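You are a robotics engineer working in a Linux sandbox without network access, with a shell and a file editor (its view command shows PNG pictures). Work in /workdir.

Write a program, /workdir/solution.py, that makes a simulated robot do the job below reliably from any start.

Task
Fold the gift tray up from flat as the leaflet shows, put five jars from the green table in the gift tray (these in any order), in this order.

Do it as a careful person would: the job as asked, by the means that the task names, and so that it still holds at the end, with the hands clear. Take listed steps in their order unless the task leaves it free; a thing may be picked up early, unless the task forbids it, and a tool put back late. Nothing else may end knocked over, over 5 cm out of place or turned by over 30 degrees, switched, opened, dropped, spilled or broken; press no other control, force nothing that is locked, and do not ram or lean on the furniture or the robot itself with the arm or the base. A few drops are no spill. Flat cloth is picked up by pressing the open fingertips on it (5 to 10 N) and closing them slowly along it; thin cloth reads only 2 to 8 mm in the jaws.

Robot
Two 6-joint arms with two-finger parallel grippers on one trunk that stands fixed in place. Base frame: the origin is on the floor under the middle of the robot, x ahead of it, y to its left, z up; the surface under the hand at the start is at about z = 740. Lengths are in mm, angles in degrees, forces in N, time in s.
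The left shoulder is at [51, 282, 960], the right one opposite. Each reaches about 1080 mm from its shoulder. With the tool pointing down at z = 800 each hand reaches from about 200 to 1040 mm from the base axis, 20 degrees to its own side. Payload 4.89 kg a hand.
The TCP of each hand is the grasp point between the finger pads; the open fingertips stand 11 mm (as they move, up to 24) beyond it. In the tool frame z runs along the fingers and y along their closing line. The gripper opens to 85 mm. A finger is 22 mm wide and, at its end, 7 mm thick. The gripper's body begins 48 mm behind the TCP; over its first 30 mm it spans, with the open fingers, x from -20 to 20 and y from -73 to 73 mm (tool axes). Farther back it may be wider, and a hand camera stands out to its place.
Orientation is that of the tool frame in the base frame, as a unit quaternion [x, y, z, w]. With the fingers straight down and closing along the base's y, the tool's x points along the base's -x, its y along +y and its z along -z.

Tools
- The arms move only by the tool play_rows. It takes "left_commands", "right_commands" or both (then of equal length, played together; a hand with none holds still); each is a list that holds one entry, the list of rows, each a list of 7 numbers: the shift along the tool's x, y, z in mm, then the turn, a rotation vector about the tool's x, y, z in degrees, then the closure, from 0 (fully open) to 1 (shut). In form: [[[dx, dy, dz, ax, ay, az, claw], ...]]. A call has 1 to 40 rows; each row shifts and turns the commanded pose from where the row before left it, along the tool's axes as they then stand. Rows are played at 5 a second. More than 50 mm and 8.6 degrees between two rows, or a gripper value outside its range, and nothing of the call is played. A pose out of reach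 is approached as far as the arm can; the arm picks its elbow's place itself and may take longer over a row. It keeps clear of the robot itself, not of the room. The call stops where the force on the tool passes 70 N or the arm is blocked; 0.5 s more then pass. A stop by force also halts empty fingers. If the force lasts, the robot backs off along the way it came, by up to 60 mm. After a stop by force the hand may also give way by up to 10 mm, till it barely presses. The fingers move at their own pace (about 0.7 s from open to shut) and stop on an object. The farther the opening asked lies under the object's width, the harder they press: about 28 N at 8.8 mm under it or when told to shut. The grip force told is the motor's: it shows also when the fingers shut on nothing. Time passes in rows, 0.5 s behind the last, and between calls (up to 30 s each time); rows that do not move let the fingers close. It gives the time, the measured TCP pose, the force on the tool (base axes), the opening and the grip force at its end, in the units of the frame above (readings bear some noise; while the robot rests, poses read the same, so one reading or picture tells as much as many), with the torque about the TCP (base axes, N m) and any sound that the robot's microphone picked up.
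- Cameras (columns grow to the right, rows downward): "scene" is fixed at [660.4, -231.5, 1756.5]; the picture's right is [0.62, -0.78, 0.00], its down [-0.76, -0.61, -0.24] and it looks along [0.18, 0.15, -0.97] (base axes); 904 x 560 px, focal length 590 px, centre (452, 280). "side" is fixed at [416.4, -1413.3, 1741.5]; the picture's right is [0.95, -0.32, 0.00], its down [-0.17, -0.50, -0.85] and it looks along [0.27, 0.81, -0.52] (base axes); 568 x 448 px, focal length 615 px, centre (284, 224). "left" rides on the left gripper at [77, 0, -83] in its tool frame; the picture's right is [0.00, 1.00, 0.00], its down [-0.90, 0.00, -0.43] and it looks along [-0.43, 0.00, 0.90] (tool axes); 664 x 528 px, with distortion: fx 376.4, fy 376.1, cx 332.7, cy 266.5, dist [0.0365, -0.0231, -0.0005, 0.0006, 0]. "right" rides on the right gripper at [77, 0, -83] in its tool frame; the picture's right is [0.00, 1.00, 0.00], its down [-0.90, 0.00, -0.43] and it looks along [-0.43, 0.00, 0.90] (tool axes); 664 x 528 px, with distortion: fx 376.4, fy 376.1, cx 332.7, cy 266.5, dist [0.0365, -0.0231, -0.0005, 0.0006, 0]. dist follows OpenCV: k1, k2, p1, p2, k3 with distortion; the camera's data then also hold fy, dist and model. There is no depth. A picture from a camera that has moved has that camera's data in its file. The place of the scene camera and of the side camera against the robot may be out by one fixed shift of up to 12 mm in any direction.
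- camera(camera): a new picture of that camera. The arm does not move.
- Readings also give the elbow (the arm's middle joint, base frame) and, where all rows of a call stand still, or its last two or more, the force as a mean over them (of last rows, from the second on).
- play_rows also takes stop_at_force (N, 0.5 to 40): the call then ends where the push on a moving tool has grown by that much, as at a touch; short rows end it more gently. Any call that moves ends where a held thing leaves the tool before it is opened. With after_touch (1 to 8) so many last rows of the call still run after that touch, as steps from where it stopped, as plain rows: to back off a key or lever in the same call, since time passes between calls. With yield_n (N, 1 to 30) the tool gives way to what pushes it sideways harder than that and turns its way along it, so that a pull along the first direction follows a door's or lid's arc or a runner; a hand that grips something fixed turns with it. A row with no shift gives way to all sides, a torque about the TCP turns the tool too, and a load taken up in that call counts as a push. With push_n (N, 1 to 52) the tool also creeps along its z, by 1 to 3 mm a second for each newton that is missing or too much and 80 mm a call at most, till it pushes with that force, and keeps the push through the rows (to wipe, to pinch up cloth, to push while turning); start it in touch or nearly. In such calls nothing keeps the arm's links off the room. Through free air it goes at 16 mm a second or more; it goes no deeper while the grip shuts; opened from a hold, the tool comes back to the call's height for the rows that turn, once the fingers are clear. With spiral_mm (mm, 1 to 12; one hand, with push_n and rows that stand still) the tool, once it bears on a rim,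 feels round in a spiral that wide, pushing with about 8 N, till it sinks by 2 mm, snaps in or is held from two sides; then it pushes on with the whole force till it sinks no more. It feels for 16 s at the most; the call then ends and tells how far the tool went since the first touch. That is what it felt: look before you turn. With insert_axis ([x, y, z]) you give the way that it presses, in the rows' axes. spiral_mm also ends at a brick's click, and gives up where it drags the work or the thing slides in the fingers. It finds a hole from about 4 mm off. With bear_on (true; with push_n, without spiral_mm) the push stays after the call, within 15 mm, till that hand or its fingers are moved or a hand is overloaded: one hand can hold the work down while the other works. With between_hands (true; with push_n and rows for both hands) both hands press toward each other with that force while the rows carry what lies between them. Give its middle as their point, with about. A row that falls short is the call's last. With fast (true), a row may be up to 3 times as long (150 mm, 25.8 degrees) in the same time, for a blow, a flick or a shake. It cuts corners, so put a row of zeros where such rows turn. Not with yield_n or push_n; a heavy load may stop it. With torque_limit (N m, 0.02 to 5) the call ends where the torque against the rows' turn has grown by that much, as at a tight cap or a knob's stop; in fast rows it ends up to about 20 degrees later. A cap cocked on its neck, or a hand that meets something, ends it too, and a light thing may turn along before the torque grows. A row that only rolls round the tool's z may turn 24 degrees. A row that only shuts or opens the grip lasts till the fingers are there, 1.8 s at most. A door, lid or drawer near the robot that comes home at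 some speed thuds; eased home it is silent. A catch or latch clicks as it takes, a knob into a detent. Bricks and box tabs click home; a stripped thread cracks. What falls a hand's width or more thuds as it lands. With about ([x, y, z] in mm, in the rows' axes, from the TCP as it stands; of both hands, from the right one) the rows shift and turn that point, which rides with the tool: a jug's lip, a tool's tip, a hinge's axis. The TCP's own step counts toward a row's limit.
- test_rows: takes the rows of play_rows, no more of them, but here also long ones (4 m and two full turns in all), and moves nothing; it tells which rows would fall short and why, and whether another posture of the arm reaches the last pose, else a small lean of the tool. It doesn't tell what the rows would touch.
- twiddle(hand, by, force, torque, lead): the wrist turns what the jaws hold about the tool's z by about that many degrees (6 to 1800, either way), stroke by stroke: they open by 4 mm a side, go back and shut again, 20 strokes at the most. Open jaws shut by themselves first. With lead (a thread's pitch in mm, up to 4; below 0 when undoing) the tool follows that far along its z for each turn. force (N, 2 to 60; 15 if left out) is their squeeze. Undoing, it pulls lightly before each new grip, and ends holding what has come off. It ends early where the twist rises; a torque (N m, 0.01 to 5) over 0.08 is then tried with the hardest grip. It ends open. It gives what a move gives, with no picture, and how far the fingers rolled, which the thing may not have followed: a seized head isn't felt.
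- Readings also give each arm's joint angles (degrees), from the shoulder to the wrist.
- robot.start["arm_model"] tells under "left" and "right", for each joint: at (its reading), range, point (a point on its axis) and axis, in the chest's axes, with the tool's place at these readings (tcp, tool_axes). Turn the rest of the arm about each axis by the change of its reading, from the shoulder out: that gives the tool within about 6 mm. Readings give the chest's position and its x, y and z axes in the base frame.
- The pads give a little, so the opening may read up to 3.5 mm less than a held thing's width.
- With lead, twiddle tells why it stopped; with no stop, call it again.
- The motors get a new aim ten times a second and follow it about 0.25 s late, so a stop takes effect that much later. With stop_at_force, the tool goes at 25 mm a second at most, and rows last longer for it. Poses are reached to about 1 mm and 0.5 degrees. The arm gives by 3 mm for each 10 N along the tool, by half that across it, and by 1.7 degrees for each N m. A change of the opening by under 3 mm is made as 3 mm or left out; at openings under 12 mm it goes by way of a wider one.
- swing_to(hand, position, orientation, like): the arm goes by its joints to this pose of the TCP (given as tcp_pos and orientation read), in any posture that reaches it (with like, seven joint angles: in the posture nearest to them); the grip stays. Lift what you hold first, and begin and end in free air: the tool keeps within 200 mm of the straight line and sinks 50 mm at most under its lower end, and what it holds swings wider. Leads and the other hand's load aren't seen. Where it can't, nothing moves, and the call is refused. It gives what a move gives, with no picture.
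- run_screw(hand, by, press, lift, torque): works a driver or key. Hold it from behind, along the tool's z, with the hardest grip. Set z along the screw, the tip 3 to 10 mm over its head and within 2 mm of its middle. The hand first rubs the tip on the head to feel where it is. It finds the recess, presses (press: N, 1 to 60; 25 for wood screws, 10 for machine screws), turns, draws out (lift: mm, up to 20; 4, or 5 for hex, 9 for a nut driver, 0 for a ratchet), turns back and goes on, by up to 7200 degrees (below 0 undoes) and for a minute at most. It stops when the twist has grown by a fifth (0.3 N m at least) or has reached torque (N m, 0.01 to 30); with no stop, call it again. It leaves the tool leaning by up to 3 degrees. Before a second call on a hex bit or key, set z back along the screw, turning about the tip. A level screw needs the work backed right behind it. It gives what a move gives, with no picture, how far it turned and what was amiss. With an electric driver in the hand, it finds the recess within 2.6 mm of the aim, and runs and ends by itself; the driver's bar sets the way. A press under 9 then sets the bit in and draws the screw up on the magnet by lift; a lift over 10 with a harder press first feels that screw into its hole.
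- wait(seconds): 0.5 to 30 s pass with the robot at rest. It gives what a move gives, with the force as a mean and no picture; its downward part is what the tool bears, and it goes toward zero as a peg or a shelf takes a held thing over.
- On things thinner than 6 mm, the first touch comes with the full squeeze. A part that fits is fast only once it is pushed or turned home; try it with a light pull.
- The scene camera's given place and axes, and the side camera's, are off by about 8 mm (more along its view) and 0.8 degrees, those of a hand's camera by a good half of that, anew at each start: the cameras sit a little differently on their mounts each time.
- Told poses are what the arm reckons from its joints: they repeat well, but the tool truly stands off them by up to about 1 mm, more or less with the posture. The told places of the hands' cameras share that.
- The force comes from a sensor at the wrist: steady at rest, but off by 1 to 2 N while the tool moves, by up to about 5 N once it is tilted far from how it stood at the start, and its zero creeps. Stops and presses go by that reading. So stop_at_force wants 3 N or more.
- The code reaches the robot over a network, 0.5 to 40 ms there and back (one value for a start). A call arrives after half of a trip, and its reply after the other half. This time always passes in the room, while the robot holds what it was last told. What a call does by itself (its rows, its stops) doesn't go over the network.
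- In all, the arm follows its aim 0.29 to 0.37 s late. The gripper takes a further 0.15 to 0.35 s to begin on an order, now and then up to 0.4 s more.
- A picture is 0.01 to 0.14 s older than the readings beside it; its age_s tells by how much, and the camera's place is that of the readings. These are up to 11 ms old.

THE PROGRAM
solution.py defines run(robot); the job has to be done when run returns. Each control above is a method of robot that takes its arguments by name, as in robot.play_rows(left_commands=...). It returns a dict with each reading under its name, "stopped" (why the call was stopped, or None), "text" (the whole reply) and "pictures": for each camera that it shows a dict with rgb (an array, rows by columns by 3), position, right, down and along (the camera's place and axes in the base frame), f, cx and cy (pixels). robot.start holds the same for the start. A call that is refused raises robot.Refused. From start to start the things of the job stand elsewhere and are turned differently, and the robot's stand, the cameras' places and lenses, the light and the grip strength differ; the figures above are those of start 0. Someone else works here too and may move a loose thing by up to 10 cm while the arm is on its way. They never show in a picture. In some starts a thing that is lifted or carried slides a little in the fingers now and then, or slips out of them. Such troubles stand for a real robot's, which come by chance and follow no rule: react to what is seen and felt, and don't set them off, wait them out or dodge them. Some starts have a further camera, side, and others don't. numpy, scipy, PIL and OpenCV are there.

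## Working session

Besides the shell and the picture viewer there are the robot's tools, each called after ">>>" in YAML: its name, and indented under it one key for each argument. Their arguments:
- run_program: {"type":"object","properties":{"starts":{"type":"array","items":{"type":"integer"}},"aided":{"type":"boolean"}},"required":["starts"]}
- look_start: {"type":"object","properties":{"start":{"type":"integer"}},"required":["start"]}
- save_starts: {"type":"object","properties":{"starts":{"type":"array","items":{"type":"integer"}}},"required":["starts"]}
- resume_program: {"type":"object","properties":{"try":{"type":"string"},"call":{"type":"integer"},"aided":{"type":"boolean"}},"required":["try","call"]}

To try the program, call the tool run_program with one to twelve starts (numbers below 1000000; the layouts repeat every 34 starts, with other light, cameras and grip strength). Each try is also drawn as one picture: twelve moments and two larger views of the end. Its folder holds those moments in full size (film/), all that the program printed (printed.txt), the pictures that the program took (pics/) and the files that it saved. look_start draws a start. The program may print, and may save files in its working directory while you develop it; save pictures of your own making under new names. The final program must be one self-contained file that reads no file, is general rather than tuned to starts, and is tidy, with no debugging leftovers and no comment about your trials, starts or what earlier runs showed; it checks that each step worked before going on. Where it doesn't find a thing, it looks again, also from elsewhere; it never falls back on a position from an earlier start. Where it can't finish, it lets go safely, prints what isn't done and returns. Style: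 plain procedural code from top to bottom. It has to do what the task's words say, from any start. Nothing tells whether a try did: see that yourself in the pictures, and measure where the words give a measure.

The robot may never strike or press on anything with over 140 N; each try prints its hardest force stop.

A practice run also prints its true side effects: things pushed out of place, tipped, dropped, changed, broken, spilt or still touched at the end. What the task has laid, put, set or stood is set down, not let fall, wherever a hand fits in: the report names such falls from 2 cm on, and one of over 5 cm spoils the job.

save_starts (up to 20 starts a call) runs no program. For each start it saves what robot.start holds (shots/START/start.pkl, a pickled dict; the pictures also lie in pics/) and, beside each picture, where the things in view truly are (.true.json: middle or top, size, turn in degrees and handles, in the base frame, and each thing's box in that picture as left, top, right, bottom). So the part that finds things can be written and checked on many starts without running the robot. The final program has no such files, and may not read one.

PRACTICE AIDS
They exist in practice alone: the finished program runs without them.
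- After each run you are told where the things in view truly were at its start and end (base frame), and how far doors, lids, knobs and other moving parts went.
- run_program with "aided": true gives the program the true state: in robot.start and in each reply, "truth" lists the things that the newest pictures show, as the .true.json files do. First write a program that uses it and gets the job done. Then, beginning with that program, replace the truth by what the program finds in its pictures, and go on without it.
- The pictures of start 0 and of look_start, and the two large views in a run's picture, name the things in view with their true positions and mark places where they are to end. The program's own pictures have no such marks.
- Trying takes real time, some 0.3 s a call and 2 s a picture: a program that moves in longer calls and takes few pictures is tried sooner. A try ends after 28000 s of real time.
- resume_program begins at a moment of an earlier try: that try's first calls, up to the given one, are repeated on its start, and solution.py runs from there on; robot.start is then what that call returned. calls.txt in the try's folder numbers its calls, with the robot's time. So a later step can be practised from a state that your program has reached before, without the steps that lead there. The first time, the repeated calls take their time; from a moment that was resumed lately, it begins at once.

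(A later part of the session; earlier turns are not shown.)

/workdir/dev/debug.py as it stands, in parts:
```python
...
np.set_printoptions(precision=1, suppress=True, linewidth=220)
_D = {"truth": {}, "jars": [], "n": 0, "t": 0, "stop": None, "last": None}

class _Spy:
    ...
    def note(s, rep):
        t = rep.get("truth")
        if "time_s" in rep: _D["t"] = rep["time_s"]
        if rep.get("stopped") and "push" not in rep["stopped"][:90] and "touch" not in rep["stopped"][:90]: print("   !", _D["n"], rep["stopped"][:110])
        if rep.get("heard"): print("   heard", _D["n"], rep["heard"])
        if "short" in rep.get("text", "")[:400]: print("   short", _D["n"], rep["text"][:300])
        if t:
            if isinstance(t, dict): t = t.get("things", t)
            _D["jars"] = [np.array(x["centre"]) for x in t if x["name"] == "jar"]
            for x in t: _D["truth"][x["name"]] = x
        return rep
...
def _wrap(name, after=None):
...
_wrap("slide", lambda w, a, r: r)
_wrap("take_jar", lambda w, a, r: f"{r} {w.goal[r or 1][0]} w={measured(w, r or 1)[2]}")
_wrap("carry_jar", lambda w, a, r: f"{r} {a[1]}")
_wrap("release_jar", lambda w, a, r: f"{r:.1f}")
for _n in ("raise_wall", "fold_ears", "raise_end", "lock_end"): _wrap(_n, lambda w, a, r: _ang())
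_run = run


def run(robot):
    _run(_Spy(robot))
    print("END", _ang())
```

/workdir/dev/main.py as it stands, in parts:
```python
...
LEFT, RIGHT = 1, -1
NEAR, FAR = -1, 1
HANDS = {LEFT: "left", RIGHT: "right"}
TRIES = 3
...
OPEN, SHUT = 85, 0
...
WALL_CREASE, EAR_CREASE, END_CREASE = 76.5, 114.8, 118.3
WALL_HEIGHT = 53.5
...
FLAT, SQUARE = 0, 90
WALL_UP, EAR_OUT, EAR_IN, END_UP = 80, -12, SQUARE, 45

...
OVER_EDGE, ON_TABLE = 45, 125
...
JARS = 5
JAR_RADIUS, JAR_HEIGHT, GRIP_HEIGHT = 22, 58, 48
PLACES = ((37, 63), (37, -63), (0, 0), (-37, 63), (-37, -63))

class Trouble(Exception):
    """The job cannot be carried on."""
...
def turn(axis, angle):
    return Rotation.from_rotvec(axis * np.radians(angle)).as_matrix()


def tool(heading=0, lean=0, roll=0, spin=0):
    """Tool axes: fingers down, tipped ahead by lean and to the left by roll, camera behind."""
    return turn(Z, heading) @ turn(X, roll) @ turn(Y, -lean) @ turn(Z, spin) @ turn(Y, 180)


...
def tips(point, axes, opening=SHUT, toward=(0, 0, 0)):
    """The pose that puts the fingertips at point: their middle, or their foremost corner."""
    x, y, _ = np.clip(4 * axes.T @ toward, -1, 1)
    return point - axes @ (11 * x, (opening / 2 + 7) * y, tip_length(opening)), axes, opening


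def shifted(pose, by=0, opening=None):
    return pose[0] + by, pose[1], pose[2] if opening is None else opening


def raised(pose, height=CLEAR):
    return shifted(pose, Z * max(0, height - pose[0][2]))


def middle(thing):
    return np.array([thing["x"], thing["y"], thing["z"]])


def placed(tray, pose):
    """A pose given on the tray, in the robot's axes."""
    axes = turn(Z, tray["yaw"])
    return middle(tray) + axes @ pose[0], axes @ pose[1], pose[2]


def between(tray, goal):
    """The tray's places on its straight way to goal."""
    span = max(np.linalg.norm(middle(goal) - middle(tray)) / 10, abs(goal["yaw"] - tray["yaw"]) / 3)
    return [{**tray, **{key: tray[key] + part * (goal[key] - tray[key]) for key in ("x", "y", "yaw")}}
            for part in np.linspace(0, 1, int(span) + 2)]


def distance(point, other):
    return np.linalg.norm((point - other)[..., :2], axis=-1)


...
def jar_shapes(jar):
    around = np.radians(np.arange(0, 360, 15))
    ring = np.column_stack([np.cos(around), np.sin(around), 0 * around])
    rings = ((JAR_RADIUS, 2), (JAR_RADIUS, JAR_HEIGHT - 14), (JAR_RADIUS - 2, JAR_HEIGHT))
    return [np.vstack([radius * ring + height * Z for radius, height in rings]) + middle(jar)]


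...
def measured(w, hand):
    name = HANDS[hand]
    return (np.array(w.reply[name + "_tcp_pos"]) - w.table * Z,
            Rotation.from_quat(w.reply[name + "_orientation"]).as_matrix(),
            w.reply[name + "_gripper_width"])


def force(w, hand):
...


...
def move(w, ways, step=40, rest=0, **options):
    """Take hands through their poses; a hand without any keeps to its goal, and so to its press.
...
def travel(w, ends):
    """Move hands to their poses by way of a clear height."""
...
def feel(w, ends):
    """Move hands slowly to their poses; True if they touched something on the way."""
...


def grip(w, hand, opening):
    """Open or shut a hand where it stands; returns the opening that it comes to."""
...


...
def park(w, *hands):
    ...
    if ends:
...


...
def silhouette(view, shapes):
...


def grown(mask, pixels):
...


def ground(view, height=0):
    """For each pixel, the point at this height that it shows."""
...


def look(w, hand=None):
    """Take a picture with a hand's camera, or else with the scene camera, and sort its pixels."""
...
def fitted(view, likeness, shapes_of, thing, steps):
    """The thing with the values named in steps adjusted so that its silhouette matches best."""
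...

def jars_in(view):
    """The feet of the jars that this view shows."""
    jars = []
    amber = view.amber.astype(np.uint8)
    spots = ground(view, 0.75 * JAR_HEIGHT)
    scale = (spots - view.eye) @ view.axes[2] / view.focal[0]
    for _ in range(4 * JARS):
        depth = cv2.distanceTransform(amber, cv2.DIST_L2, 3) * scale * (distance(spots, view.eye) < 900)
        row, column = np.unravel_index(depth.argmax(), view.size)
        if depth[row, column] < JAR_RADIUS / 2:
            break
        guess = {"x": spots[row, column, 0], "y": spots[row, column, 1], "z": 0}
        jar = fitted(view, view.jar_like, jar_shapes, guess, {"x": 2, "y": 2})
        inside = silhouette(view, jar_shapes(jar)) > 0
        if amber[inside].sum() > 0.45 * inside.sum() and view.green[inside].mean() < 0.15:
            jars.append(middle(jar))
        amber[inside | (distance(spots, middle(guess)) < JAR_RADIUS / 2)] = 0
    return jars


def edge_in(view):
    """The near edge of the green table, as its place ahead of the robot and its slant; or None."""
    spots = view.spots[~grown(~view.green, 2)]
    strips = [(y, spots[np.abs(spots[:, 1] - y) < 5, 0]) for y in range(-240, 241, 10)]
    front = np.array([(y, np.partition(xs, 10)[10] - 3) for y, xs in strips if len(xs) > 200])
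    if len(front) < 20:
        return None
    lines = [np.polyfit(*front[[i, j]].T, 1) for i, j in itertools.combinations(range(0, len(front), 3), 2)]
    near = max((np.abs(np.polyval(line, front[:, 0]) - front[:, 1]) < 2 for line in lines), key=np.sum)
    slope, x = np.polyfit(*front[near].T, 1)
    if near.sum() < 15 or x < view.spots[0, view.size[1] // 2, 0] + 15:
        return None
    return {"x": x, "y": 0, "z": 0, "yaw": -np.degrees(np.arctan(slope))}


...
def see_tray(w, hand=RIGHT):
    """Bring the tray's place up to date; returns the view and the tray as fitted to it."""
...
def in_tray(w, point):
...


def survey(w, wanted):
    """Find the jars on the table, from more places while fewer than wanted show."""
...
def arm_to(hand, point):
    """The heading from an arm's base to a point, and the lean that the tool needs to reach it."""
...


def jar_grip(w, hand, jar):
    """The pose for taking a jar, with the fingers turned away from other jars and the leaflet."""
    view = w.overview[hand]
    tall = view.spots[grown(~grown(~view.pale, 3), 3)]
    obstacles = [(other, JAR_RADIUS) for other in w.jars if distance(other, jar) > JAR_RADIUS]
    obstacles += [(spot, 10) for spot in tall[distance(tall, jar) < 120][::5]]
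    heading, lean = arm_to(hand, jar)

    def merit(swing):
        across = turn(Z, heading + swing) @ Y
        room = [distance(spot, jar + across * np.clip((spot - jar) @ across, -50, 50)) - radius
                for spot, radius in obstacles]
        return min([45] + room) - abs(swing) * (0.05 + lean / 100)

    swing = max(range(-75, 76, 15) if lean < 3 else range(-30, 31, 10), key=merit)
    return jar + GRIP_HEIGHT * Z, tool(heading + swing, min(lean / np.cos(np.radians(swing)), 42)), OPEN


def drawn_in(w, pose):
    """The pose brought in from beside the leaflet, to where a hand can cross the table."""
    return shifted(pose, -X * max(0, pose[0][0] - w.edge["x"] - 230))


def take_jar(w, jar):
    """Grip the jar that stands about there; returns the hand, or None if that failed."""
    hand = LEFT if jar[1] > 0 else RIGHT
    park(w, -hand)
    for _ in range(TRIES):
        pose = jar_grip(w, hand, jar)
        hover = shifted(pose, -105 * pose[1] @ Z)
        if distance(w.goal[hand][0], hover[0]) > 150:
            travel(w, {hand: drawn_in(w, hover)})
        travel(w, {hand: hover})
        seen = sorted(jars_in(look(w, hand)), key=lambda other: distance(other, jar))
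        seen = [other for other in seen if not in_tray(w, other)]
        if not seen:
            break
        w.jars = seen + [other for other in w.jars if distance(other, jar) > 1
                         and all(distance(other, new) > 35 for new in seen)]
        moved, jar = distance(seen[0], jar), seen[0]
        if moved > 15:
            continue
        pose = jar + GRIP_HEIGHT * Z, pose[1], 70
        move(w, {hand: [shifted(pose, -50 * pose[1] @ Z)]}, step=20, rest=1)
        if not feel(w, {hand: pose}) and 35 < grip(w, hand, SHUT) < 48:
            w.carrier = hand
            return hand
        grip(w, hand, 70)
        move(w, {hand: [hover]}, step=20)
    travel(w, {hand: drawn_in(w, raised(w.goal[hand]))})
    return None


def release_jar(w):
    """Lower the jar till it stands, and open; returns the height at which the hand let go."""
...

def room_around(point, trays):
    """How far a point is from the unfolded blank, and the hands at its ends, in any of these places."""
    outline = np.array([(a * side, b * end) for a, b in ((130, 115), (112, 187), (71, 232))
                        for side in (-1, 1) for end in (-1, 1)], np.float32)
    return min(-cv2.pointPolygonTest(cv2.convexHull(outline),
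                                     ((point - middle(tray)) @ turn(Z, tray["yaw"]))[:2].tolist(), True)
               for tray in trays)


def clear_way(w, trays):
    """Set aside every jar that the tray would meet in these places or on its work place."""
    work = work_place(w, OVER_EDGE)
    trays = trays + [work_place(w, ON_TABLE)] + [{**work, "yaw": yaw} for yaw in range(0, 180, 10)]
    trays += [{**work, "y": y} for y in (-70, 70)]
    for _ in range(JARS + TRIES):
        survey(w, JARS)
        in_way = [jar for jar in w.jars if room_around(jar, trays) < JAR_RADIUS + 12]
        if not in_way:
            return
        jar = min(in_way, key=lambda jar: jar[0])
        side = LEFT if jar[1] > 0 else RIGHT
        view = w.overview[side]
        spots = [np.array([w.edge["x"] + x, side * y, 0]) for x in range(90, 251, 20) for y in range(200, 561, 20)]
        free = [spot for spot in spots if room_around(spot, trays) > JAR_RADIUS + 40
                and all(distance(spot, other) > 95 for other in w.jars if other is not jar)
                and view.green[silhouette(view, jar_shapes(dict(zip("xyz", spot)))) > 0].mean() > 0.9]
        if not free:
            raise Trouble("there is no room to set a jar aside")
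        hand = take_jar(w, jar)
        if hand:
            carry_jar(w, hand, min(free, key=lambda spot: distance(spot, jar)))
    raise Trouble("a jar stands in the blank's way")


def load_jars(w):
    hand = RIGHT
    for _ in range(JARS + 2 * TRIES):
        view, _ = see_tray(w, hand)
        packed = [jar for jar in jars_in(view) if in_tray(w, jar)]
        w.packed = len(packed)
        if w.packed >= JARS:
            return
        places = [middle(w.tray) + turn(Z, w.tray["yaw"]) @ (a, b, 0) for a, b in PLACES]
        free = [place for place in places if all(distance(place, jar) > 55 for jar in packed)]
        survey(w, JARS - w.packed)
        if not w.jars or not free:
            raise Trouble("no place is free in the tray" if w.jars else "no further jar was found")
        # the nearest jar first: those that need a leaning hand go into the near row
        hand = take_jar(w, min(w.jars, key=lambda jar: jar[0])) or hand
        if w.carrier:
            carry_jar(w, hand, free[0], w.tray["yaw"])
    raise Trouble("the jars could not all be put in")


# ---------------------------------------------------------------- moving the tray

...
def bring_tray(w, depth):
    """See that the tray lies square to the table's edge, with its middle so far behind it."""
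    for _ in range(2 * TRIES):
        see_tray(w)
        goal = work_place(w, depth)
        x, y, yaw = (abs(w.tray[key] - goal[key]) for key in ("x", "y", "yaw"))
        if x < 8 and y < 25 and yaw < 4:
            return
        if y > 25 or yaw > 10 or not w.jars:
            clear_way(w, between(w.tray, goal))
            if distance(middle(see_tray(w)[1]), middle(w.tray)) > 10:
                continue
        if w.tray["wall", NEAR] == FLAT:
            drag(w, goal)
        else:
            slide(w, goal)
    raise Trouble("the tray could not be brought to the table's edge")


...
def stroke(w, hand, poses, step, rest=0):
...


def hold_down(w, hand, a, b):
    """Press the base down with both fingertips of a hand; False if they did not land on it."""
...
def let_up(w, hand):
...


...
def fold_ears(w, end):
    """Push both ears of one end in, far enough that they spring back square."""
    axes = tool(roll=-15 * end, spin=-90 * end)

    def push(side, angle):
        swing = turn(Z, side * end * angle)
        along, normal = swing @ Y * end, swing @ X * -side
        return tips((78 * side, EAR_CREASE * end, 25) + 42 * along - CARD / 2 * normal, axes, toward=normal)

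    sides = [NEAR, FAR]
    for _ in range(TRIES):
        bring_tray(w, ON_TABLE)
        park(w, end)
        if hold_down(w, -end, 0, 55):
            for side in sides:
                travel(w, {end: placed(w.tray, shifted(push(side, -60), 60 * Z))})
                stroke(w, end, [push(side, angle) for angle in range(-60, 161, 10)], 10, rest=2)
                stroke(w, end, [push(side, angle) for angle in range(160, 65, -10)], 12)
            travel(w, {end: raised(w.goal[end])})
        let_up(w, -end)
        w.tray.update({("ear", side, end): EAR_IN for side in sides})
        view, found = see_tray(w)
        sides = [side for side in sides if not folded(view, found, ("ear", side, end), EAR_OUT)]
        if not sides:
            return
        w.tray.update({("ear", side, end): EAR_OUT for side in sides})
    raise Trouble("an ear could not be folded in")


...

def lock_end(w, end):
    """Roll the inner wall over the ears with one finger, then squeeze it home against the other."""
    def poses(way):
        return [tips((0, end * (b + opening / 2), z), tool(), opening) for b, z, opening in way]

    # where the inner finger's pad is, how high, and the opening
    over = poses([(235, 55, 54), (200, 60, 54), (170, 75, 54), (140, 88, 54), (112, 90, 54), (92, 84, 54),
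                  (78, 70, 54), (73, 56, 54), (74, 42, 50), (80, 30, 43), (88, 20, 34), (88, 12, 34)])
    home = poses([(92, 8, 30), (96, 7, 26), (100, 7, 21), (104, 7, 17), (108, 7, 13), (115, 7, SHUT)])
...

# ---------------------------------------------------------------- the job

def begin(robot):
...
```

View /workdir/v/a.png

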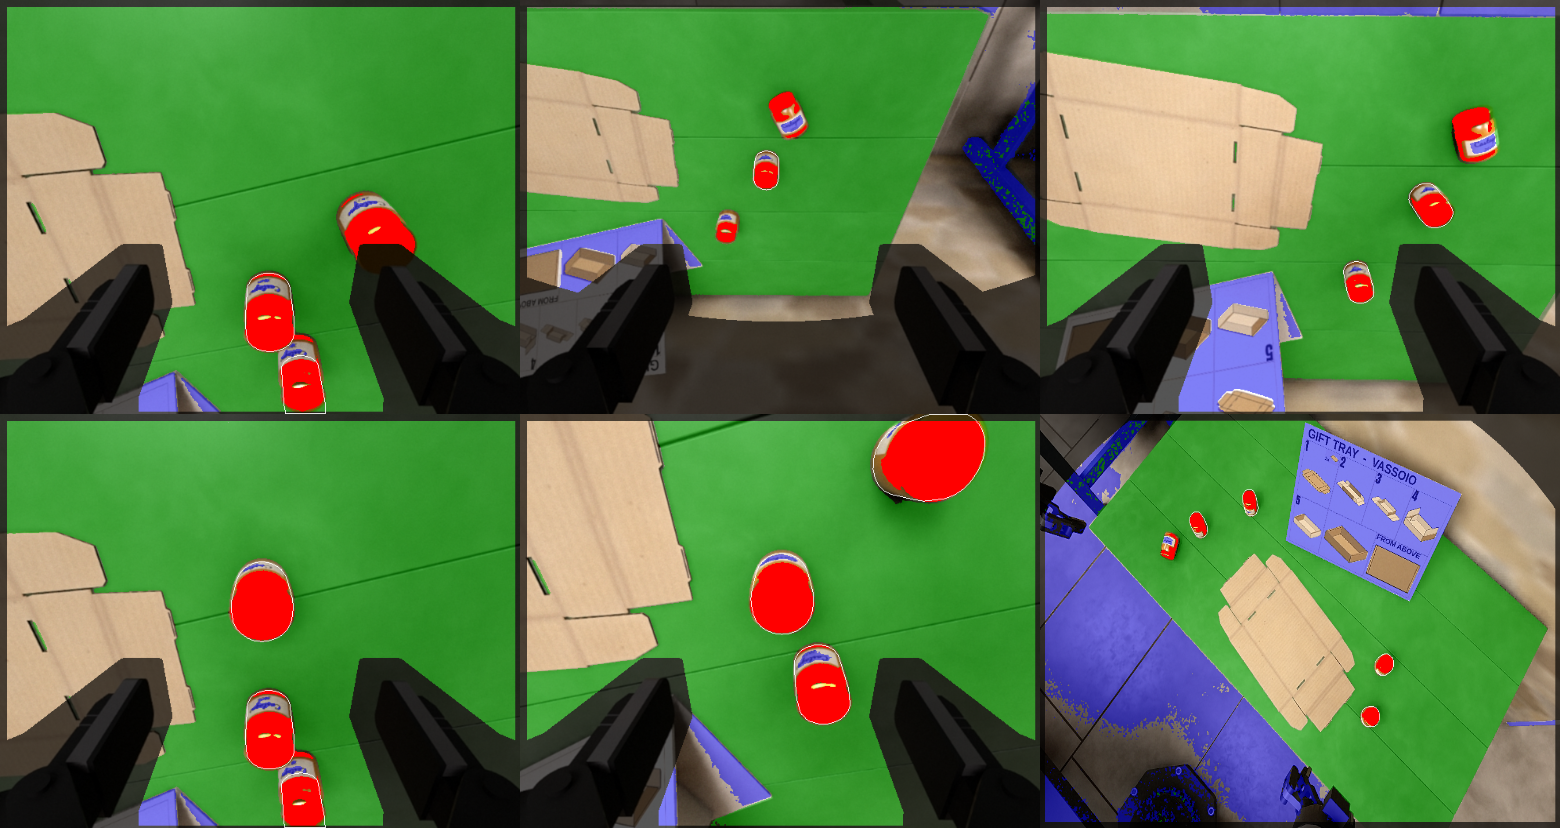

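>>> resume_program:
  try: "018_start0"
  call: 241
  aided: true

```text
start 0: the program ran to its end; ended at 607 s after 7 calls; force stops 0; side effects: gift tray is still touched; picture: runs/019_start0/film.png
truly, at the start (base frame, mm): gift tray middle [799.0, -82.0, 741.0], turned 82.0 degrees; jar middle [902.0, 212.0, 769.0], turned -91.0 degrees; gift tray inside top [795.0, -82.0, 743.0], turned 82.0 degrees; jar middle [990.0, 223.0, 769.0], turned -79.0 degrees; jar middle [930.0, -351.0, 769.0], turned -53.0 degrees; jar middle [778.0, 236.0, 769.0], turned -83.0 degrees; jar middle [810.0, -387.0, 769.0], turned -70.0 degrees; gift tray left back ear middle [677.0, -215.0, 741.0], turned to 0.0 degrees (shut 90.0, open 0.0); gift tray left inner wall middle [770.0, -284.0, 741.0], turned to 0.0 degrees (shut 90.0, open 0.0); gift tray left wall top middle [774.0, -255.0, 741.0], turned to 0.0 degrees (shut 90.0, open 0.0); gift tray left outer wall middle [778.0, -226.0, 741.0], turned to 0.0 degrees (shut 90.0, open 0.0); gift tray left front ear middle [879.0, -245.0, 741.0], turned to 0.0 degrees (shut 90.0, open 0.0); gift tray right back ear middle [720.0, 80.0, 741.0], turned to 0.0 degrees (shut 90.0, open 0.0); gift tray back wall middle [697.0, -67.0, 741.0], turned to 0.0 degrees (shut 90.0, open 0.0); gift tray front wall middle [901.0, -97.0, 741.0], turned to 0.0 degrees (shut 90.0, open 0.0); gift tray right inner wall middle [829.0, 120.0, 741.0], turned to 0.0 degrees (shut 90.0, open 0.0)
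truly, at the end (base frame, mm): gift tray middle [659.0, 2.0, 741.0], turned -90.0 degrees; jar middle [743.0, 346.0, 761.0], turned 115.0 degrees; gift tray inside top [663.0, 2.0, 743.0], turned -90.0 degrees; jar middle [990.0, 223.0, 769.0], turned -79.0 degrees; jar middle [930.0, -351.0, 769.0], turned -53.0 degrees; jar middle [841.0, 310.0, 769.0], turned -83.0 degrees; jar middle [810.0, -387.0, 769.0], turned -70.0 degrees; gift tray right back ear middle [703.0, -117.0, 769.0], turned to 83.7 degrees (shut 90.0, open 0.0); gift tray right front ear middle [616.0, -117.0, 769.0], turned to 83.7 degrees (shut 90.0, open 0.0); gift tray right outer wall middle [660.0, -136.0, 759.0], turned to 42.3 degrees (shut 90.0, open 0.0); gift tray back wall middle [737.0, 2.0, 768.0], turned to 86.9 degrees (shut 90.0, open 0.0); gift tray left wall top middle [658.0, 117.0, 795.0], turned to 80.0 degrees (shut 90.0, open 0.0); gift tray front wall middle [581.0, 1.0, 768.0], turned to 86.9 degrees (shut 90.0, open 0.0); gift tray right wall top middle [660.0, -158.0, 780.0], turned to 1.3 degrees (shut 90.0, open 0.0); gift tray left inner wall middle [658.0, 113.0, 770.0], turned to 99.1 degrees (shut 90.0, open 0.0); gift tray left outer wall middle [658.0, 120.0, 768.0], turned to 89.5 degrees (shut 90.0, open 0.0)
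truly, parts that move: gift tray left back ear turns from 90 (shut) to 0 (open) degrees: 0 at the start, -31.6 to 155.6 on the way, 89.6 at the end; gift tray left inner wall turns from 90 (shut) to 0 (open) degrees: 0 at the start, 0 to 108.1 on the way, 99.1 at the end; gift tray left wall top turns from 90 (shut) to 0 (open) degrees: 0 at the start, 0 to 99.1 on the way, 80 at the end; gift tray left outer wall turns from 90 (shut) to 0 (open) degrees: 0 at the start, 0 to 92.1 on the way, 89.5 at the end; gift tray left front ear turns from 90 (shut) to 0 (open) degrees: 0 at the start, -29.3 to 152.6 on the way, 89.6 at the end; gift tray right back ear turns from 90 (shut) to 0 (open) degrees: 0 at the start, -31.6 to 155.4 on the way, 83.7 at the end; gift tray back wall turns from 90 (shut) to 0 (open) degrees: 0 at the start, 0 to 148 on the way, 86.9 at the end; gift tray front wall turns from 90 (shut) to 0 (open) degrees: 0 at the start, 0 to 147.5 on the way, 86.9 at the end
ize': [44.0, 44.0, 58.0], 'yaw': 115.0, 'tilt': 91, 'foot_top_z': [736.0, 787.0]}, {'name': 'gift tray inside', 'top': [663.0, 2.0, 743.0], 'size': [192.0, 126.0], 'yaw': -90.0}, {'name': 'jar', 'centre': [990.0, 223.0, 769.0], 'size': [44.0, 44.0, 58.0], 'yaw': -79.0, 'tilt': 0, 'foot_top_z': [740.0, 798.0]}, {'name': 'jar', 'centre': [930.0, -351.0, 769.0], 'size': [44.0, 44.0, 58.0], 'yaw': -53.0, 'tilt': 0, 'foot_top_z': [740.0, 798.0]}, {'name': 'jar', 'centre': [841.0, 310.0, 769.0], 'size': [44.0, 44.0, 58.0], 'yaw': -83.0, 'tilt': 0, 'foot_top_z': [740.0, 799.0]}, {'name': 'jar', 'centre': [810.0, -387.0, 769.0], 'size': [44.0, 44.0, 58.0], 'yaw': -70.0, 'tilt': 0, 'foot_top_z': [740.0, 798.0]}, {'name': 'gift tray right back ear', 'centre': [703.0, -117.0, 769.0], 'handles': [[673.0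, -120.0, 766.0]], 'moves': 'turns', 'axis': [-0.05, 0.0, -1.0], 'pivot': [737.0, -113.0, 769.0], 'now': 83.7, 'shut_open': [90.0, 0.0]}, {'name': 'gift tray right front ear', 'centre': [616.0, -117.0, 769.0], 'handles': [[646.0, -120.0, 766.0]], 'moves': 'turns', 'axis': [-0.05, 0.0, 1.0], 'pivot': [582.0, -114.0, 769.0], 'now': 83.7, 'shut_open': [90.0, 0.0]}, {'name': 'gift tray right outer wall', 'centre': [660.0, -136.0, 759.0], 'moves': 'turns', 'axis': [-1.0, -0.01, 0.0], 'pivot': [660.0, -117.0, 741.0], 'now': 42.3, 'shut_open': [90.0, 0.0]}, {'name': 'gift tray back wall', 'centre': [737.0, 2.0, 768.0], 'moves': 'turns', 'axis': [0.01, -1.0, 0.0], 'pivot': [735.0, 2.0, 741.0], 'now': 86.9, 'shut_open': [90.0, 0.0]}, {'name': 'gift tray left wall top', 'centre': [658.0, 117.0, 795.0], 'moves': 'turns', 'axis': [1.0, 0.01, 0.0], 'pivot': [658.0, 120.0, 794.0], 'now': 80.0, 'shut_open': [90.0, 0.0]}, {'name': 'gift tray front wall', 'centre': [581.0, 1.0, 768.0], 'moves': 'turns', 'axis': [-0.01, 1.0, 0.0], 'pivot': [582.0, 1.0, 741.0], 'now': 86.9, 'shut_open': [90.0, 0.0]}, {'name': 'gift tray right wall top', 'centre': [660.0, -158.0, 780.0], 'moves': 'turns', 'axis': [-1.0, -0.01, 0.0], 'pivot': [660.0, -156.0, 777.0], 'now': 1.3, 'shut_open': [90.0, 0.0]}, {'name': 'gift tray left inner wall', 'centre': [658.0, 113.0, 770.0], 'handles': [[658.0, 113.0, 751.0]], 'moves': 'turns', 'axis': [1.0, 0.01, 0.0], 'pivot': [658.0, 114.0, 796.0], 'now': 99.1, 'shut_open': [90.0, 0.0]}, {'name': 'gift tray left outer wall', 'centre': [658.0, 120.0, 768.0], 'moves': 'turns', 'axis': [1.0, 0.01, 0.0], 'pivot': [658.0, 120.0, 741.0], 'now': 89.5, 'shut_open': [90.0, 0.0]}]
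```

```bash
cd /workdir && cut -c1-250 runs/019_start0/printed.txt
```

```text
[659.2 117.6  33.2] 9.1 [0.  1.4 5.2] [-1.3 -0.7 26.1] bw=86.5 lbe=89.7 lfe=89.7 liw=108.1 low=89.9 lwt=72.0 rbe=83.3 rfe=83.1 row=42.9
0 [659.2 117.6  33.1] 9.1 [-1.3  1.6  9.9] bw=86.5 lbe=89.7 lfe=89.7 liw=107.6 low=89.9 lwt=72.5 rbe=83.3 rfe=83.1 row=42.9
1 [659.2 117.6  33. ] 9.1 [-1.8  2.  12.1] bw=86.5 lbe=89.7 lfe=89.7 liw=106.8 low=90.0 lwt=73.3 rbe=83.3 rfe=83.1 row=42.9
2 [659.2 117.3  32.7] 9.1 [-2.8  2.3 15.4] bw=86.5 lbe=89.7 lfe=89.7 liw=102.9 low=90.0 lwt=77.5 rbe=83.3 rfe=83.1 row=42.9
3 [659.2 117.3  32.4] 9.1 [-2.9  2.5 15.9] bw=86.5 lbe=89.7 lfe=89.7 liw=100.6 low=90.0 lwt=79.8 rbe=83.3 rfe=83.1 row=42.9
   heard 5 click, click
4 [659.4 117.1  31.8] 9.1 [-3.4  2.8 19.1] bw=86.6 lbe=89.7 lfe=89.7 liw=100.5 low=90.0 lwt=79.9 rbe=83.3 rfe=83.3 row=42.3
open bw=86.8 lbe=89.6 lfe=89.6 liw=99.1 low=89.5 lwt=80.0 rbe=83.6 rfe=83.5 row=42.3
up bw=86.9 fw=86.9 lbe=89.6 lfe=89.6 liw=99.1 low=89.5 lwt=80.0 rbe=83.7 rfe=83.7 row=42.3 rwt=1.3
[{'name': 'gift tray', 'centre': [659.0, 2.0, 741.0], 'size': [236.0, 153.0, 3.0], 'yaw': -90.0, 'tilt': 0, 'foot_top_z': [740.0, 743.0]}, {'name': 'jar', 'centre': [743.0, 346.0, 761.0], 'size': [44.0, 44.0, 58.0], 'yaw': 115.0, 'tilt': 91, 'foot_to
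```

```bash
cd /workdir
cat > dev/e7.py <<'EOF'


def _fine():
    return " ".join(f"{''.join(q[0] for q in n.split()[2:])}={x['now']:.1f}" for n, x in sorted(_D["truth"].items()) if "now" in x and abs(x["now"]) > 1)


def run(robot):
    w = begin(_Spy(robot))
    w.table = 740.6
    w.aim = {hand: measured(w, hand) for hand in HANDS}
    w.aim[LEFT] = shifted(w.aim[LEFT], opening=0); w.aim[RIGHT] = shifted(w.aim[RIGHT], opening=50)
    w.goal = dict(w.aim)
    p = w.goal[LEFT]
    grip(w, LEFT, 30)
    move(w, {LEFT: [shifted(p, 65 * Z, 30)]}, step=15)
    grip(w, LEFT, 0)
    print("up", _fine())
    print(feel(w, {LEFT: shifted(p, 35 * Z - 2 * Y)}), measured(w, LEFT)[0], force(w, LEFT))
    for k in range(8):
        move(w, {LEFT: [shifted(w.goal[LEFT], -2.5 * Z)]}, rest=3)
        print(k, measured(w, LEFT)[0], force(w, LEFT), _fine())
    move(w, {LEFT: [raised(w.goal[LEFT])]}, step=15)
    print("up", _fine())
EOF
./mk e7
```

```text
(no output)
```

>>> resume_program:
  try: "018_start0"
  call: 241
  aided: true

```text
start 0: the program ran to its end; ended at 616 s after 13 calls; force stops 0; side effects: gift tray is still touched; picture: runs/020_start0/film.png
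truly, at the start (base frame, mm): gift tray middle [799.0, -82.0, 741.0], turned 82.0 degrees; jar middle [902.0, 212.0, 769.0], turned -91.0 degrees; gift tray inside top [795.0, -82.0, 743.0], turned 82.0 degrees; jar middle [990.0, 223.0, 769.0], turned -79.0 degrees; jar middle [930.0, -351.0, 769.0], turned -53.0 degrees; jar middle [778.0, 236.0, 769.0], turned -83.0 degrees; jar middle [810.0, -387.0, 769.0], turned -70.0 degrees; gift tray left back ear middle [677.0, -215.0, 741.0], turned to 0.0 degrees (shut 90.0, open 0.0); gift tray left inner wall middle [770.0, -284.0, 741.0], turned to 0.0 degrees (shut 90.0, open 0.0); gift tray left wall top middle [774.0, -255.0, 741.0], turned to 0.0 degrees (shut 90.0, open 0.0); gift tray left outer wall middle [778.0, -226.0, 741.0], turned to 0.0 degrees (shut 90.0, open 0.0); gift tray left front ear middle [879.0, -245.0, 741.0], turned to 0.0 degrees (shut 90.0, open 0.0); gift tray right back ear middle [720.0, 80.0, 741.0], turned to 0.0 degrees (shut 90.0, open 0.0); gift tray back wall middle [697.0, -67.0, 741.0], turned to 0.0 degrees (shut 90.0, open 0.0); gift tray front wall middle [901.0, -97.0, 741.0], turned to 0.0 degrees (shut 90.0, open 0.0); gift tray right inner wall middle [829.0, 120.0, 741.0], turned to 0.0 degrees (shut 90.0, open 0.0)
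truly, at the end (base frame, mm): gift tray middle [659.0, 2.0, 741.0], turned -90.0 degrees; jar middle [743.0, 346.0, 761.0], turned 115.0 degrees; gift tray inside top [663.0, 2.0, 743.0], turned -90.0 degrees; jar middle [990.0, 223.0, 769.0], turned -79.0 degrees; jar middle [930.0, -351.0, 769.0], turned -53.0 degrees; jar middle [841.0, 310.0, 769.0], turned -83.0 degrees; jar middle [810.0, -387.0, 769.0], turned -70.0 degrees; gift tray right back ear middle [703.0, -116.0, 768.0], turned to 84.1 degrees (shut 90.0, open 0.0); gift tray back wall middle [737.0, 2.0, 768.0], turned to 87.3 degrees (shut 90.0, open 0.0); gift tray right front ear middle [616.0, -117.0, 768.0], turned to 84.1 degrees (shut 90.0, open 0.0); gift tray right outer wall middle [660.0, -136.0, 759.0], turned to 42.3 degrees (shut 90.0, open 0.0); gift tray left wall top middle [659.0, 117.0, 794.0], turned to 94.3 degrees (shut 90.0, open 0.0); gift tray front wall middle [581.0, 1.0, 768.0], turned to 87.3 degrees (shut 90.0, open 0.0); gift tray left outer wall middle [659.0, 120.0, 768.0], turned to 89.5 degrees (shut 90.0, open 0.0); gift tray left inner wall middle [659.0, 113.0, 768.0], turned to 84.9 degrees (shut 90.0, open 0.0); gift tray left front ear middle [615.0, 117.0, 768.0], turned to 89.6 degrees (shut 90.0, open 0.0)
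truly, parts that move: gift tray left back ear turns from 90 (shut) to 0 (open) degrees: 0 at the start, 0 to 0 on the way, 0 at the end; gift tray left inner wall turns from 90 (shut) to 0 (open) degrees: 0 at the start, 0 to 108.1 on the way, 84.9 at the end; gift tray left wall top turns from 90 (shut) to 0 (open) degrees: 0 at the start, 0 to 94.3 on the way, 94.3 at the end; gift tray left outer wall turns from 90 (shut) to 0 (open) degrees: 0 at the start, 0 to 90.2 on the way, 89.5 at the end; gift tray left front ear turns from 90 (shut) to 0 (open) degrees: 0 at the start, 0 to 89.8 on the way, 89.6 at the end; gift tray right back ear turns from 90 (shut) to 0 (open) degrees: 0 at the start, 0 to 84.1 on the way, 84.1 at the end; gift tray back wall turns from 90 (shut) to 0 (open) degrees: 0 at the start, 0 to 87.3 on the way, 87.3 at the end; gift tray front wall turns from 90 (shut) to 0 (open) degrees: 0 at the start, 0 to 87.3 on the way, 87.3 at the end
up bw=86.4 fw=86.2 lfe=89.6 liw=100.0 low=89.6 lwt=79.1 rbe=83.3 rfe=83.0 row=42.9
   ! 4 stopped in row 6 (left hand): the force on the tool changed by as much as was asked; the commanded pose now li
   heard 4 click, click
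True [659.3 116.2  79.6] [0.1 0.6 1.3]
0 [659.2 116.1  79.3] [-1.   0.9  6. ] bw=87.1 fw=87.1 lfe=89.6 liw=97.4 low=89.5 lwt=81.8 rbe=83.9 rfe=83.9 row=42.3
1 [659.2 115.9  79.2] [-2.4  0.7 11. ] bw=87.2 fw=87.2 lfe=89.7 liw=97.4 low=89.8 lwt=81.8 rbe=83.9 rfe=83.9 row=42.3
2 [659.7 115.6  78.7] [-5.4  0.3 15.9] bw=87.2 fw=87.2 lfe=89.7 liw=93.6 low=89.9 lwt=85.7 rbe=83.9 rfe=83.9 row=42.3
3 [659.8 115.2  78.3] [-7.1  0.  21.6] bw=87.2 fw=87.2 lfe=89.8 liw=89.3 low=90.2 lwt=89.9 rbe=84.0 rfe=84.0 row=42.3
4 [659.7 115.2  77.8] [-6.6 -0.5 25.8] bw=87.2 fw=87.2 lfe=89.7 liw=86.5 low=90.1 lwt=92.7 rbe=84.0 rfe=84.0 row=42.3
5 [659.7 115.2  77.6] [-7.9 -0.3 30.4] bw=87.3 fw=87.3 lfe=89.7 liw=84.9 low=90.1 lwt=94.3 rbe=84.0 rfe=84.0 row=42.3
6 [659.8 115.1  77.6] [-8.9  0.1 35. ] bw=87.3 fw=87.3 lfe=89.8 liw=84.9 low=90.2 lwt=94.3 rbe=84.1 rfe=84.1 row=42.3
7 [659.8 115.1  77.5] [-10.8   0.7  41.4] bw=87.3 fw=87.3 lfe=89.8 liw=84.9 low=90.2 lwt=94.3 rbe=84.1 rfe=84.1 row=42.3
up bw=87.3 fw=87.3 lfe=89.6 liw=84.9 low=89.5 lwt=94.3 rbe=84.1 rfe=84.1 row=42.3
```

```bash
cd /workdir && cp dev/main.py dev/main_018.py && python3 - <<'EOF'
import re
s = open('dev/main.py').read()
def swap(start, end, new):
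    global s
    i = s.index(start); j = s.index(end, i)
    s = s[:i] + new + s[j:]

swap('def jars_in(view):', 'def edge_in(view):', '''def jar_fits(view, jar):
    """Whether the whole jar is in view at this place."""
    inside = silhouette(view, jar_shapes(jar)) > 0
    return (inside.sum() > 100 and inside[1:-1, 1:-1].sum() == inside.sum() and view.usable[inside].mean() > 0.75
            and view.amber[inside].mean() > 0.4 and view.green[inside].mean() < 0.15)


def jars_in(view):
    """The feet of the jars that this view shows."""
    jars = []
    spots = ground(view, 0.75 * JAR_HEIGHT)
    scale = (spots - view.eye) @ view.axes[2] / view.focal[0]
    amber = cv2.medianBlur(grown(view.amber, 2).astype(np.uint8), 7) * (distance(spots, view.eye) < 900)
    for _ in range(4 * JARS):
        depth = cv2.distanceTransform(amber, cv2.DIST_L2, 3) * scale
        row, column = np.unravel_index(depth.argmax(), view.size)
        if depth[row, column] < JAR_RADIUS / 3:
            break
        guess = {"x": spots[row, column, 0], "y": spots[row, column, 1], "z": 0}
        jar = fitted(view, view.jar_like, jar_shapes, guess, {"x": 2, "y": 2})
        if jar_fits(view, jar) and all(distance(middle(jar), other) > 35 for other in jars):
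            jars.append(middle(jar))
        amber[grown(silhouette(view, jar_shapes(jar)), 3) | (distance(spots, middle(guess)) < JAR_RADIUS / 2)] = 0
    return jars


''')

swap('def jar_grip(w, hand, jar):', 'def drawn_in(w, pose):', '''def room_for_fingers(point, across, span, obstacle):
    """How far an obstacle is from the line along which the fingers close on point."""
    return distance(obstacle, point + across * np.clip((obstacle - point) @ across, -span, span))


def jar_grip(w, hand, jar):
    """The pose for taking a jar, with the fingers turned away from other jars, the tray and the leaflet."""
    view = w.overview[hand]
    tall = view.spots[grown(~grown(~view.pale, 3), 3)]
    walls = [placed(w.tray, (np.array([a, b, 0]), np.eye(3), OPEN))[0]
             for a in np.linspace(-1, 1, 9) * WALL_CREASE for b in np.linspace(-1, 1, 13) * END_CREASE]
    obstacles = [(other, JAR_RADIUS) for other in w.jars if distance(other, jar) > JAR_RADIUS]
    obstacles += [(spot, 10) for spot in tall[distance(tall, jar) < 120][::5]] + [(spot, 0) for spot in walls]
    heading, lean = arm_to(hand, jar)

    def merit(swing):
        room = [room_for_fingers(jar, turn(Z, heading + swing) @ Y, 50, spot) - radius for spot, radius in obstacles]
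        return min([45] + room) - abs(swing) * (0.05 + lean / 100)

    swing = max(range(-90, 91, 15) if lean < 3 else range(-30, 31, 10), key=merit)
    return jar + GRIP_HEIGHT * Z, tool(heading + swing, min(lean / np.cos(np.radians(min(abs(swing), 30))), 42)), OPEN


''')

swap('def take_jar(w, jar):', 'def room_around(point, trays):', '''def take_jar(w, hand, jar):
    """Grip the jar that stands about there; False if it is no longer there."""
    w.jars = [other for other in w.jars if other is not jar]
    park(w, -hand)
    for _ in range(2):
        pose = jar_grip(w, hand, jar)
        hover = shifted(pose, -105 * pose[1] @ Z)
        if distance(w.goal[hand][0], hover[0]) > 150:
            travel(w, {hand: drawn_in(w, hover)})
        travel(w, {hand: hover})
        seen = [other for other in jars_in(look(w, hand)) if distance(other, jar) < 40]
        if not seen:
            break
        jar, off = seen[0], distance(seen[0], jar)
        if off < 15:
            pose = jar + GRIP_HEIGHT * Z, pose[1], 70
            move(w, {hand: [shifted(pose, -50 * pose[1] @ Z)]}, step=20, rest=1)
            if not feel(w, {hand: pose}) and 35 < grip(w, hand, SHUT) < 48:
                w.carrier = hand
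                return True
            grip(w, hand, 70)
            move(w, {hand: [hover]}, step=20)
            break
    travel(w, {hand: drawn_in(w, raised(w.goal[hand]))})
    return False


def lower_jar(w):
    """Lower the held jar till it touches; True if it stands on the table or on the tray's floor."""
    hand = w.carrier
    feel(w, {hand: shifted(w.goal[hand], Z * (GRIP_HEIGHT - 12 - w.goal[hand][0][2]))})
    return w.goal[hand][0][2] < GRIP_HEIGHT + 30


def let_go(w):
    hand, w.carrier = w.carrier, None
    grip(w, hand, 2 * JAR_RADIUS + 10)
    move(w, {hand: [shifted(w.goal[hand], -70 * w.goal[hand][1] @ Z)]}, step=15)
    travel(w, {hand: drawn_in(w, raised(w.goal[hand]))})


def move_jar(w, jar, place, heading=None):
    """Stand a jar at place, with the fingers across heading; if the place proves taken, put it back."""
    hand = LEFT if jar[1] > 0 else RIGHT
    if not take_jar(w, hand, jar):
        return hand
    start = shifted(w.goal[hand], (JAR_HEIGHT + 18) * Z)
    closing = start[1] @ Y
    swing = 0 if heading is None else heading - np.degrees(np.arctan2(-closing[0], closing[1]))
    above = np.array([*place[:2], start[0][2]]), turn(Z, swing) @ start[1], SHUT
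    for up, there in ((start, above), (above, start)):
        held = move(w, {hand: [up]}, step=15) and move(w, {hand: [drawn_in(w, start), there]}, step=25, rest=2)
        if not held or measured(w, hand)[2] < 30 or lower_jar(w):
            let_go(w)
            return hand
    raise Trouble("a jar could not be set down")


''')

swap('        hand = take_jar(w, jar)\n        if hand:', '    raise Trouble("a jar stands in the blank', '''        move_jar(w, jar, min(free, key=lambda spot: distance(spot, jar)))
''')

swap('def load_jars(w):', '# ---------------------------------------------------------------- moving the tray', '''def free_place(w, packed):
    """The next place in the tray that has room for a jar and the fingers."""
    axes = turn(Z, w.tray["yaw"])
    spots = [np.array([a, b, 0]) for a in range(-42, 43, 6) for b in range(-69, 70, 3)]
    spots.sort(key=lambda spot: min(np.hypot(*(spot[:2] - place)) + rank for rank, place in enumerate(PLACES)))
    for spot in spots:
        spot = middle(w.tray) + axes @ spot
        if all(distance(spot, jar) > 52 and room_for_fingers(spot, axes @ Y, 25, jar) > 38 for jar in packed):
            return spot
    raise Trouble("no place is free in the tray")


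def load_jars(w):
    hand, w.jars = RIGHT, []
    for _ in range(JARS + 3 * TRIES):
        view, _ = see_tray(w, hand)
        packed = [jar for jar in jars_in(view) if in_tray(w, jar)]
        w.packed = len(packed)
        if w.packed >= JARS:
            return
        if len(w.jars) != JARS - w.packed:
            survey(w, JARS - w.packed)
        if not w.jars:
            raise Trouble("no further jar was found")
        # the farthest jar last: those that need a leaning hand go into the near row
        hand = move_jar(w, min(w.jars, key=lambda jar: jar[0]), free_place(w, packed), w.tray["yaw"])
    raise Trouble("the jars could not all be put in")


''')
s = s.replace('PLACES = ((37, 63), (37, -63), (0, 0), (-37, 63), (-37, -63))', 'PLACES = ((36, 63), (36, -63), (0, 0), (-36, 63), (-36, -63))')

swap('        if y > 25 or yaw > 10 or not w.jars:', '        if w.tray["wall", NEAR] == FLAT:', '''        if (y > 25 or yaw > 10 or not w.jars) and clear_way(w, between(w.tray, goal)):
            continue
''')
s = s.replace('''    """Set aside every jar that the tray would meet in these places or on its work place."""''', '''    """Set aside the jars that the tray would meet in these places or on its work place; tells if any did."""''')
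s = s.replace('''    for _ in range(JARS + TRIES):
        survey(w, JARS)''', '''    for moved in range(JARS + TRIES):
        survey(w, JARS)''').replace('''        if not in_way:
            return
''', '''        if not in_way:
            return moved > 0
''')

swap('def lock_end(w, end):', '# ---------------------------------------------------------------- the job', '''def press_rim(w, end):
    """Press on top of an end wall, so that its tabs go home."""
    def pose(height, opening=SHUT):
        return placed(w.tray, tips((0, 114 * end, height), tool(), opening))

    move(w, {end: [pose(WALL_HEIGHT + 18, 30)]}, step=15)
    grip(w, end, SHUT)
    if feel(w, {end: pose(WALL_HEIGHT - 5)}):
        for depth in (10, 4, 4, 4):
            move(w, {end: [shifted(w.goal[end], -depth * Z)]}, step=2.5, rest=2)
            if "click" in w.heard:
                break
    move(w, {end: [pose(WALL_HEIGHT + 18)]}, step=6)


def lock_end(w, end):
    """Roll the inner wall over the ears with one finger, squeeze it against the other, and press it home."""
    def poses(way):
        return [tips((0, end * (b + opening / 2), z), tool(), opening) for b, z, opening in way]

    # where the inner finger's pad is, how high, and the opening
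    over = poses([(235, 55, 54), (200, 60, 54), (170, 75, 54), (140, 88, 54), (112, 90, 54), (92, 84, 54),
                  (78, 70, 54), (73, 56, 54), (74, 42, 50), (80, 30, 43), (88, 20, 34), (88, 12, 34)])
    home = poses([(92, 8, 30), (96, 7, 26), (100, 7, 21), (104, 7, 17), (108, 7, 13), (115, 7, SHUT)])
    w.heard = ""
    for _ in range(TRIES):
        bring_tray(w, OVER_EDGE)
        park(w, end)
        if hold_down(w, -end, 8, 55):
            travel(w, {end: placed(w.tray, over[0])})
            stroke(w, end, over, 6, rest=2)
            for pose in home:
                stroke(w, end, [pose], 5, rest=3)
            squeezed = measured(w, end)[2] < 13
            grip(w, end, 30)
            if squeezed:
                w.tray["end", end] = SQUARE
                press_rim(w, end)
            move(w, {end: [raised(w.goal[end])]}, step=20)
        let_up(w, -end)
        if "click" in w.heard:
            return
    raise Trouble("an end wall did not lock")


''')
s = s.replace('''        if w.carrier:
            release_jar(w)
''', '''        if w.carrier:
            lower_jar(w)
            let_go(w)
''')
s = s.replace('WALL_UP, EAR_OUT, EAR_IN, END_UP = 80, -12, SQUARE, 45', 'WALL_UP, EAR_OUT, END_UP = 80, -12, 45').replace('EAR_IN for', 'SQUARE for')
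open('dev/main.py', 'w').write(s)

d = open('dev/debug.py').read()
d = d.replace('''_wrap("take_jar", lambda w, a, r: f"{r} {w.goal[r or 1][0]} w={measured(w, r or 1)[2]}")
_wrap("carry_jar", lambda w, a, r: f"{r} {a[1]}")
_wrap("release_jar", lambda w, a, r: f"{r:.1f}")''', '''_wrap("take_jar", lambda w, a, r: f"{r} {w.goal[a[0]][0]} w={measured(w, a[0])[2]}")
_wrap("move_jar", lambda w, a, r: f"{a[1]} " + " ".join(f"{j['centre'][0]:.0f},{j['centre'][1]:.0f}" + (f"/{j['centre'][2]-740:.0f}T{j['tilt']}" if j["tilt"] > 3 else "") for j in _D["J"]))
_wrap("lower_jar", lambda w, a, r: f"{w.goal[w.carrier][0][2]:.1f} w={measured(w, w.carrier)[2]}")''')
d = d.replace('''            for x in t: _D["truth"]''', '''            _D["J"] = [x for x in t if x["name"] == "jar"]
            for x in t: _D["truth"]''').replace('"jars": [],', '"jars": [], "J": [],')
d = d.replace('''"push" not in rep["stopped"][:90] and "touch" not in rep["stopped"][:90]: print("   !", _D["n"], rep["stopped"][:110])''', '''"as was asked" not in rep["stopped"] and ("left the tool" not in rep["stopped"] or _D["w"].carrier): print("   !", _D["n"], rep["stopped"][:110], rep.get("left_tcp_pos"), rep.get("right_tcp_pos"))''')
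d = d.replace('''_run = run
''', '''_run = run
_begin = begin


def begin(robot):
    _D["w"] = _begin(robot)
    return _D["w"]
''')
open('dev/debug.py', 'w').write(d)
EOF
./mk && P=runs/018_start0/pics; python3 dev/pic.py $P/026_left.png $P/041_left.png $P/045_left.png $P/017_left.png $P/028_left.png $P/043_scene.png $P/442_left.png $P/414_right.png $P/387_left.png; python3 dev/vt.py s | awk '{print}' | cut -c1-100
```

```text
runs/018_start0/pics/026_left.png [array([905.4, 212.9,   0. ])]
runs/018_start0/pics/041_left.png [array([990.1, 225.4,   0. ]), array([840.2, 313.4,   0. ]), array([734.9, 346.8,   0. ])]
runs/018_start0/pics/045_left.png [array([843.9, 316.5,   0. ]), array([995.8, 227.3,   0. ]), array([738.2, 348.4,   0. ])]
runs/018_start0/pics/017_left.png [array([779.5, 237.7,   0. ]), array([905.7, 212.7,   0. ])]
runs/018_start0/pics/028_left.png [array([903.2, 213.7,   0. ]), array([994.1, 225.9,   0. ])]
runs/018_start0/pics/043_scene.png [array([837.8, 321.8,   0. ]), array([ 922.8, -336.8,    0. ]), array([986. , 233.7,   0. ]), array([ 804. , -372.6,    0. ])]
runs/018_start0/pics/442_left.png [array([701.4,  70.5,   0. ]), array([779.9,  71.8,   0. ]), array([779. , -64.5,   0. ]), array([741.7,   3. ,   0. ])]
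runs/018_start0/pics/414_right.png [array([780.2, -69.4,   0. ]), array([780. ,  69.3,   0. ]), array([742. ,  -0.7,   0. ])]
runs/018_start0/pics/387_left.png [array([780.5,  72.1,   0. ]), array([778.5, -64.4,   0. ])]
0 [-5.4 14.8 -0.8] 5 [15, 14, 11, 11, 15] 0.3 0.3
1 [10.1 10.1  0.5] 5 [20, 23, 20, 20, 19] 0.3 0.3
2 [ 10.2 -10.   -0.2] 5 [21, 18, 19, 19, 20] 0.3 0.3
3 [-0.6 10.7  0.5] 5 [10, 13, 15, 12, 12] 0.3 0.3
4 [-7.1 16.2  0.1] 5 [27, 16, 26, 28, 19] 0.3 0.3
5 [13.8 -9.8 -0.1] 5 [24, 22, 22, 28, 28] 0.3 0.3
6 [-19.5  19.8  -0.4] 4 [27, 28, 27, 25] 0.2 0.3
7 [-2.5 -2.1  0.5] 5 [4, 3, 3, 4, 1] 0.3 0.3
8 [8.  2.5 0.3] 5 [16, 22, 15, 18, 17] 0.3 0.3
9 [ 3.  -5.8 -0. ] 4 [8, 9, 7, 11] 0.3 0.3
10 [ 17.1 -10.1  -0.6] 5 [20, 20, 19, 19, 19] 0.3 0.3
11 [ 18.7 -16.9  -0.1] 5 [26, 26, 25, 26, 26] 0.3 0.3
12 [-3.9 10.6 -0.2] 5 [12, 10, 13, 9, 9] 0.3 0.3
13 [  2.8 -11.5  -0.7] 5 [12, 13, 13, 14, 13] 0.3 0.3
14 [-12.3  -6.4  -0.1] 5 [9, 9, 12, 11, 9] 0.3 0.3
15 [ -7.5 -15.7   0.9] 5 [21, 19, 11, 9, 12] 0.3 0.3
16 [ 0.6 24.4  1.4] 4 [29, 23, 29, 28] 0.3 0.3
17 [-9.4  4.6 -0. ] 5 [12, 9, 10, 9, 10] 0.3 0.3
18 [-5.3 20.2  0.2] 5 [20, 20, 10, 21, 10] 0.3 0.3
19 [ 6.9 18.5 -1. ] 5 [28, 17, 24, 18, 23] 0.3 0.3
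20 [-6.4  9.3 -0.6] 5 [12, 11, 9, 6, 8] 0.3 0.2
21 [ 9.4  2.2 -0.3] 5 [15, 14, 15, 15, 14] 0.3 0.3
22 [ 2.6 -7.3 -0.2] 5 [15, 15, 13, 18, 22] 0.2 0.3
23 [ 2.4  0.6 -0.3] 5 [11, 16, 9, 17, 17] 0.3 0.3
24 [ 8.2  0.4 -0.3] 5 [14, 17, 10, 11, 16] 0.3 0.3
25 [-7.2  3.3 -0.7] 5 [9, 2, 8, 9, 2] 0.2 0.3
26 [ 2.7 15.8 -1.2] 4 [25, 19, 23, 16] 0.3 0.3
27 [-1.4 -0.6  0.7] 5 [2, 2, 4, 3, 7] 0.3 0.3
28 [  5.5 -20.3   0.8] 5 [22, 23, 17, 14, 15] 0.3 0.3
29 [-5.4  2.5  1.1] 4 [5, 9, 5, 8] 0.2 0.2
30 [ 1.7  6.8 -0.2] 4 [16, 13, 27, 27] 0.3 0.2
31 [  2.1 -16.4  -0.3] 5 [19, 17, 18, 14, 14] 0.3 0.3
32 [20.8  1.8 -0.6] 5 [31, 32, 29, 23, 25] 0.2 0.3
33 [ 1.4  3.2 -0. ] 5 [11, 13, 27, 25, 27] 0.3 0.3
```

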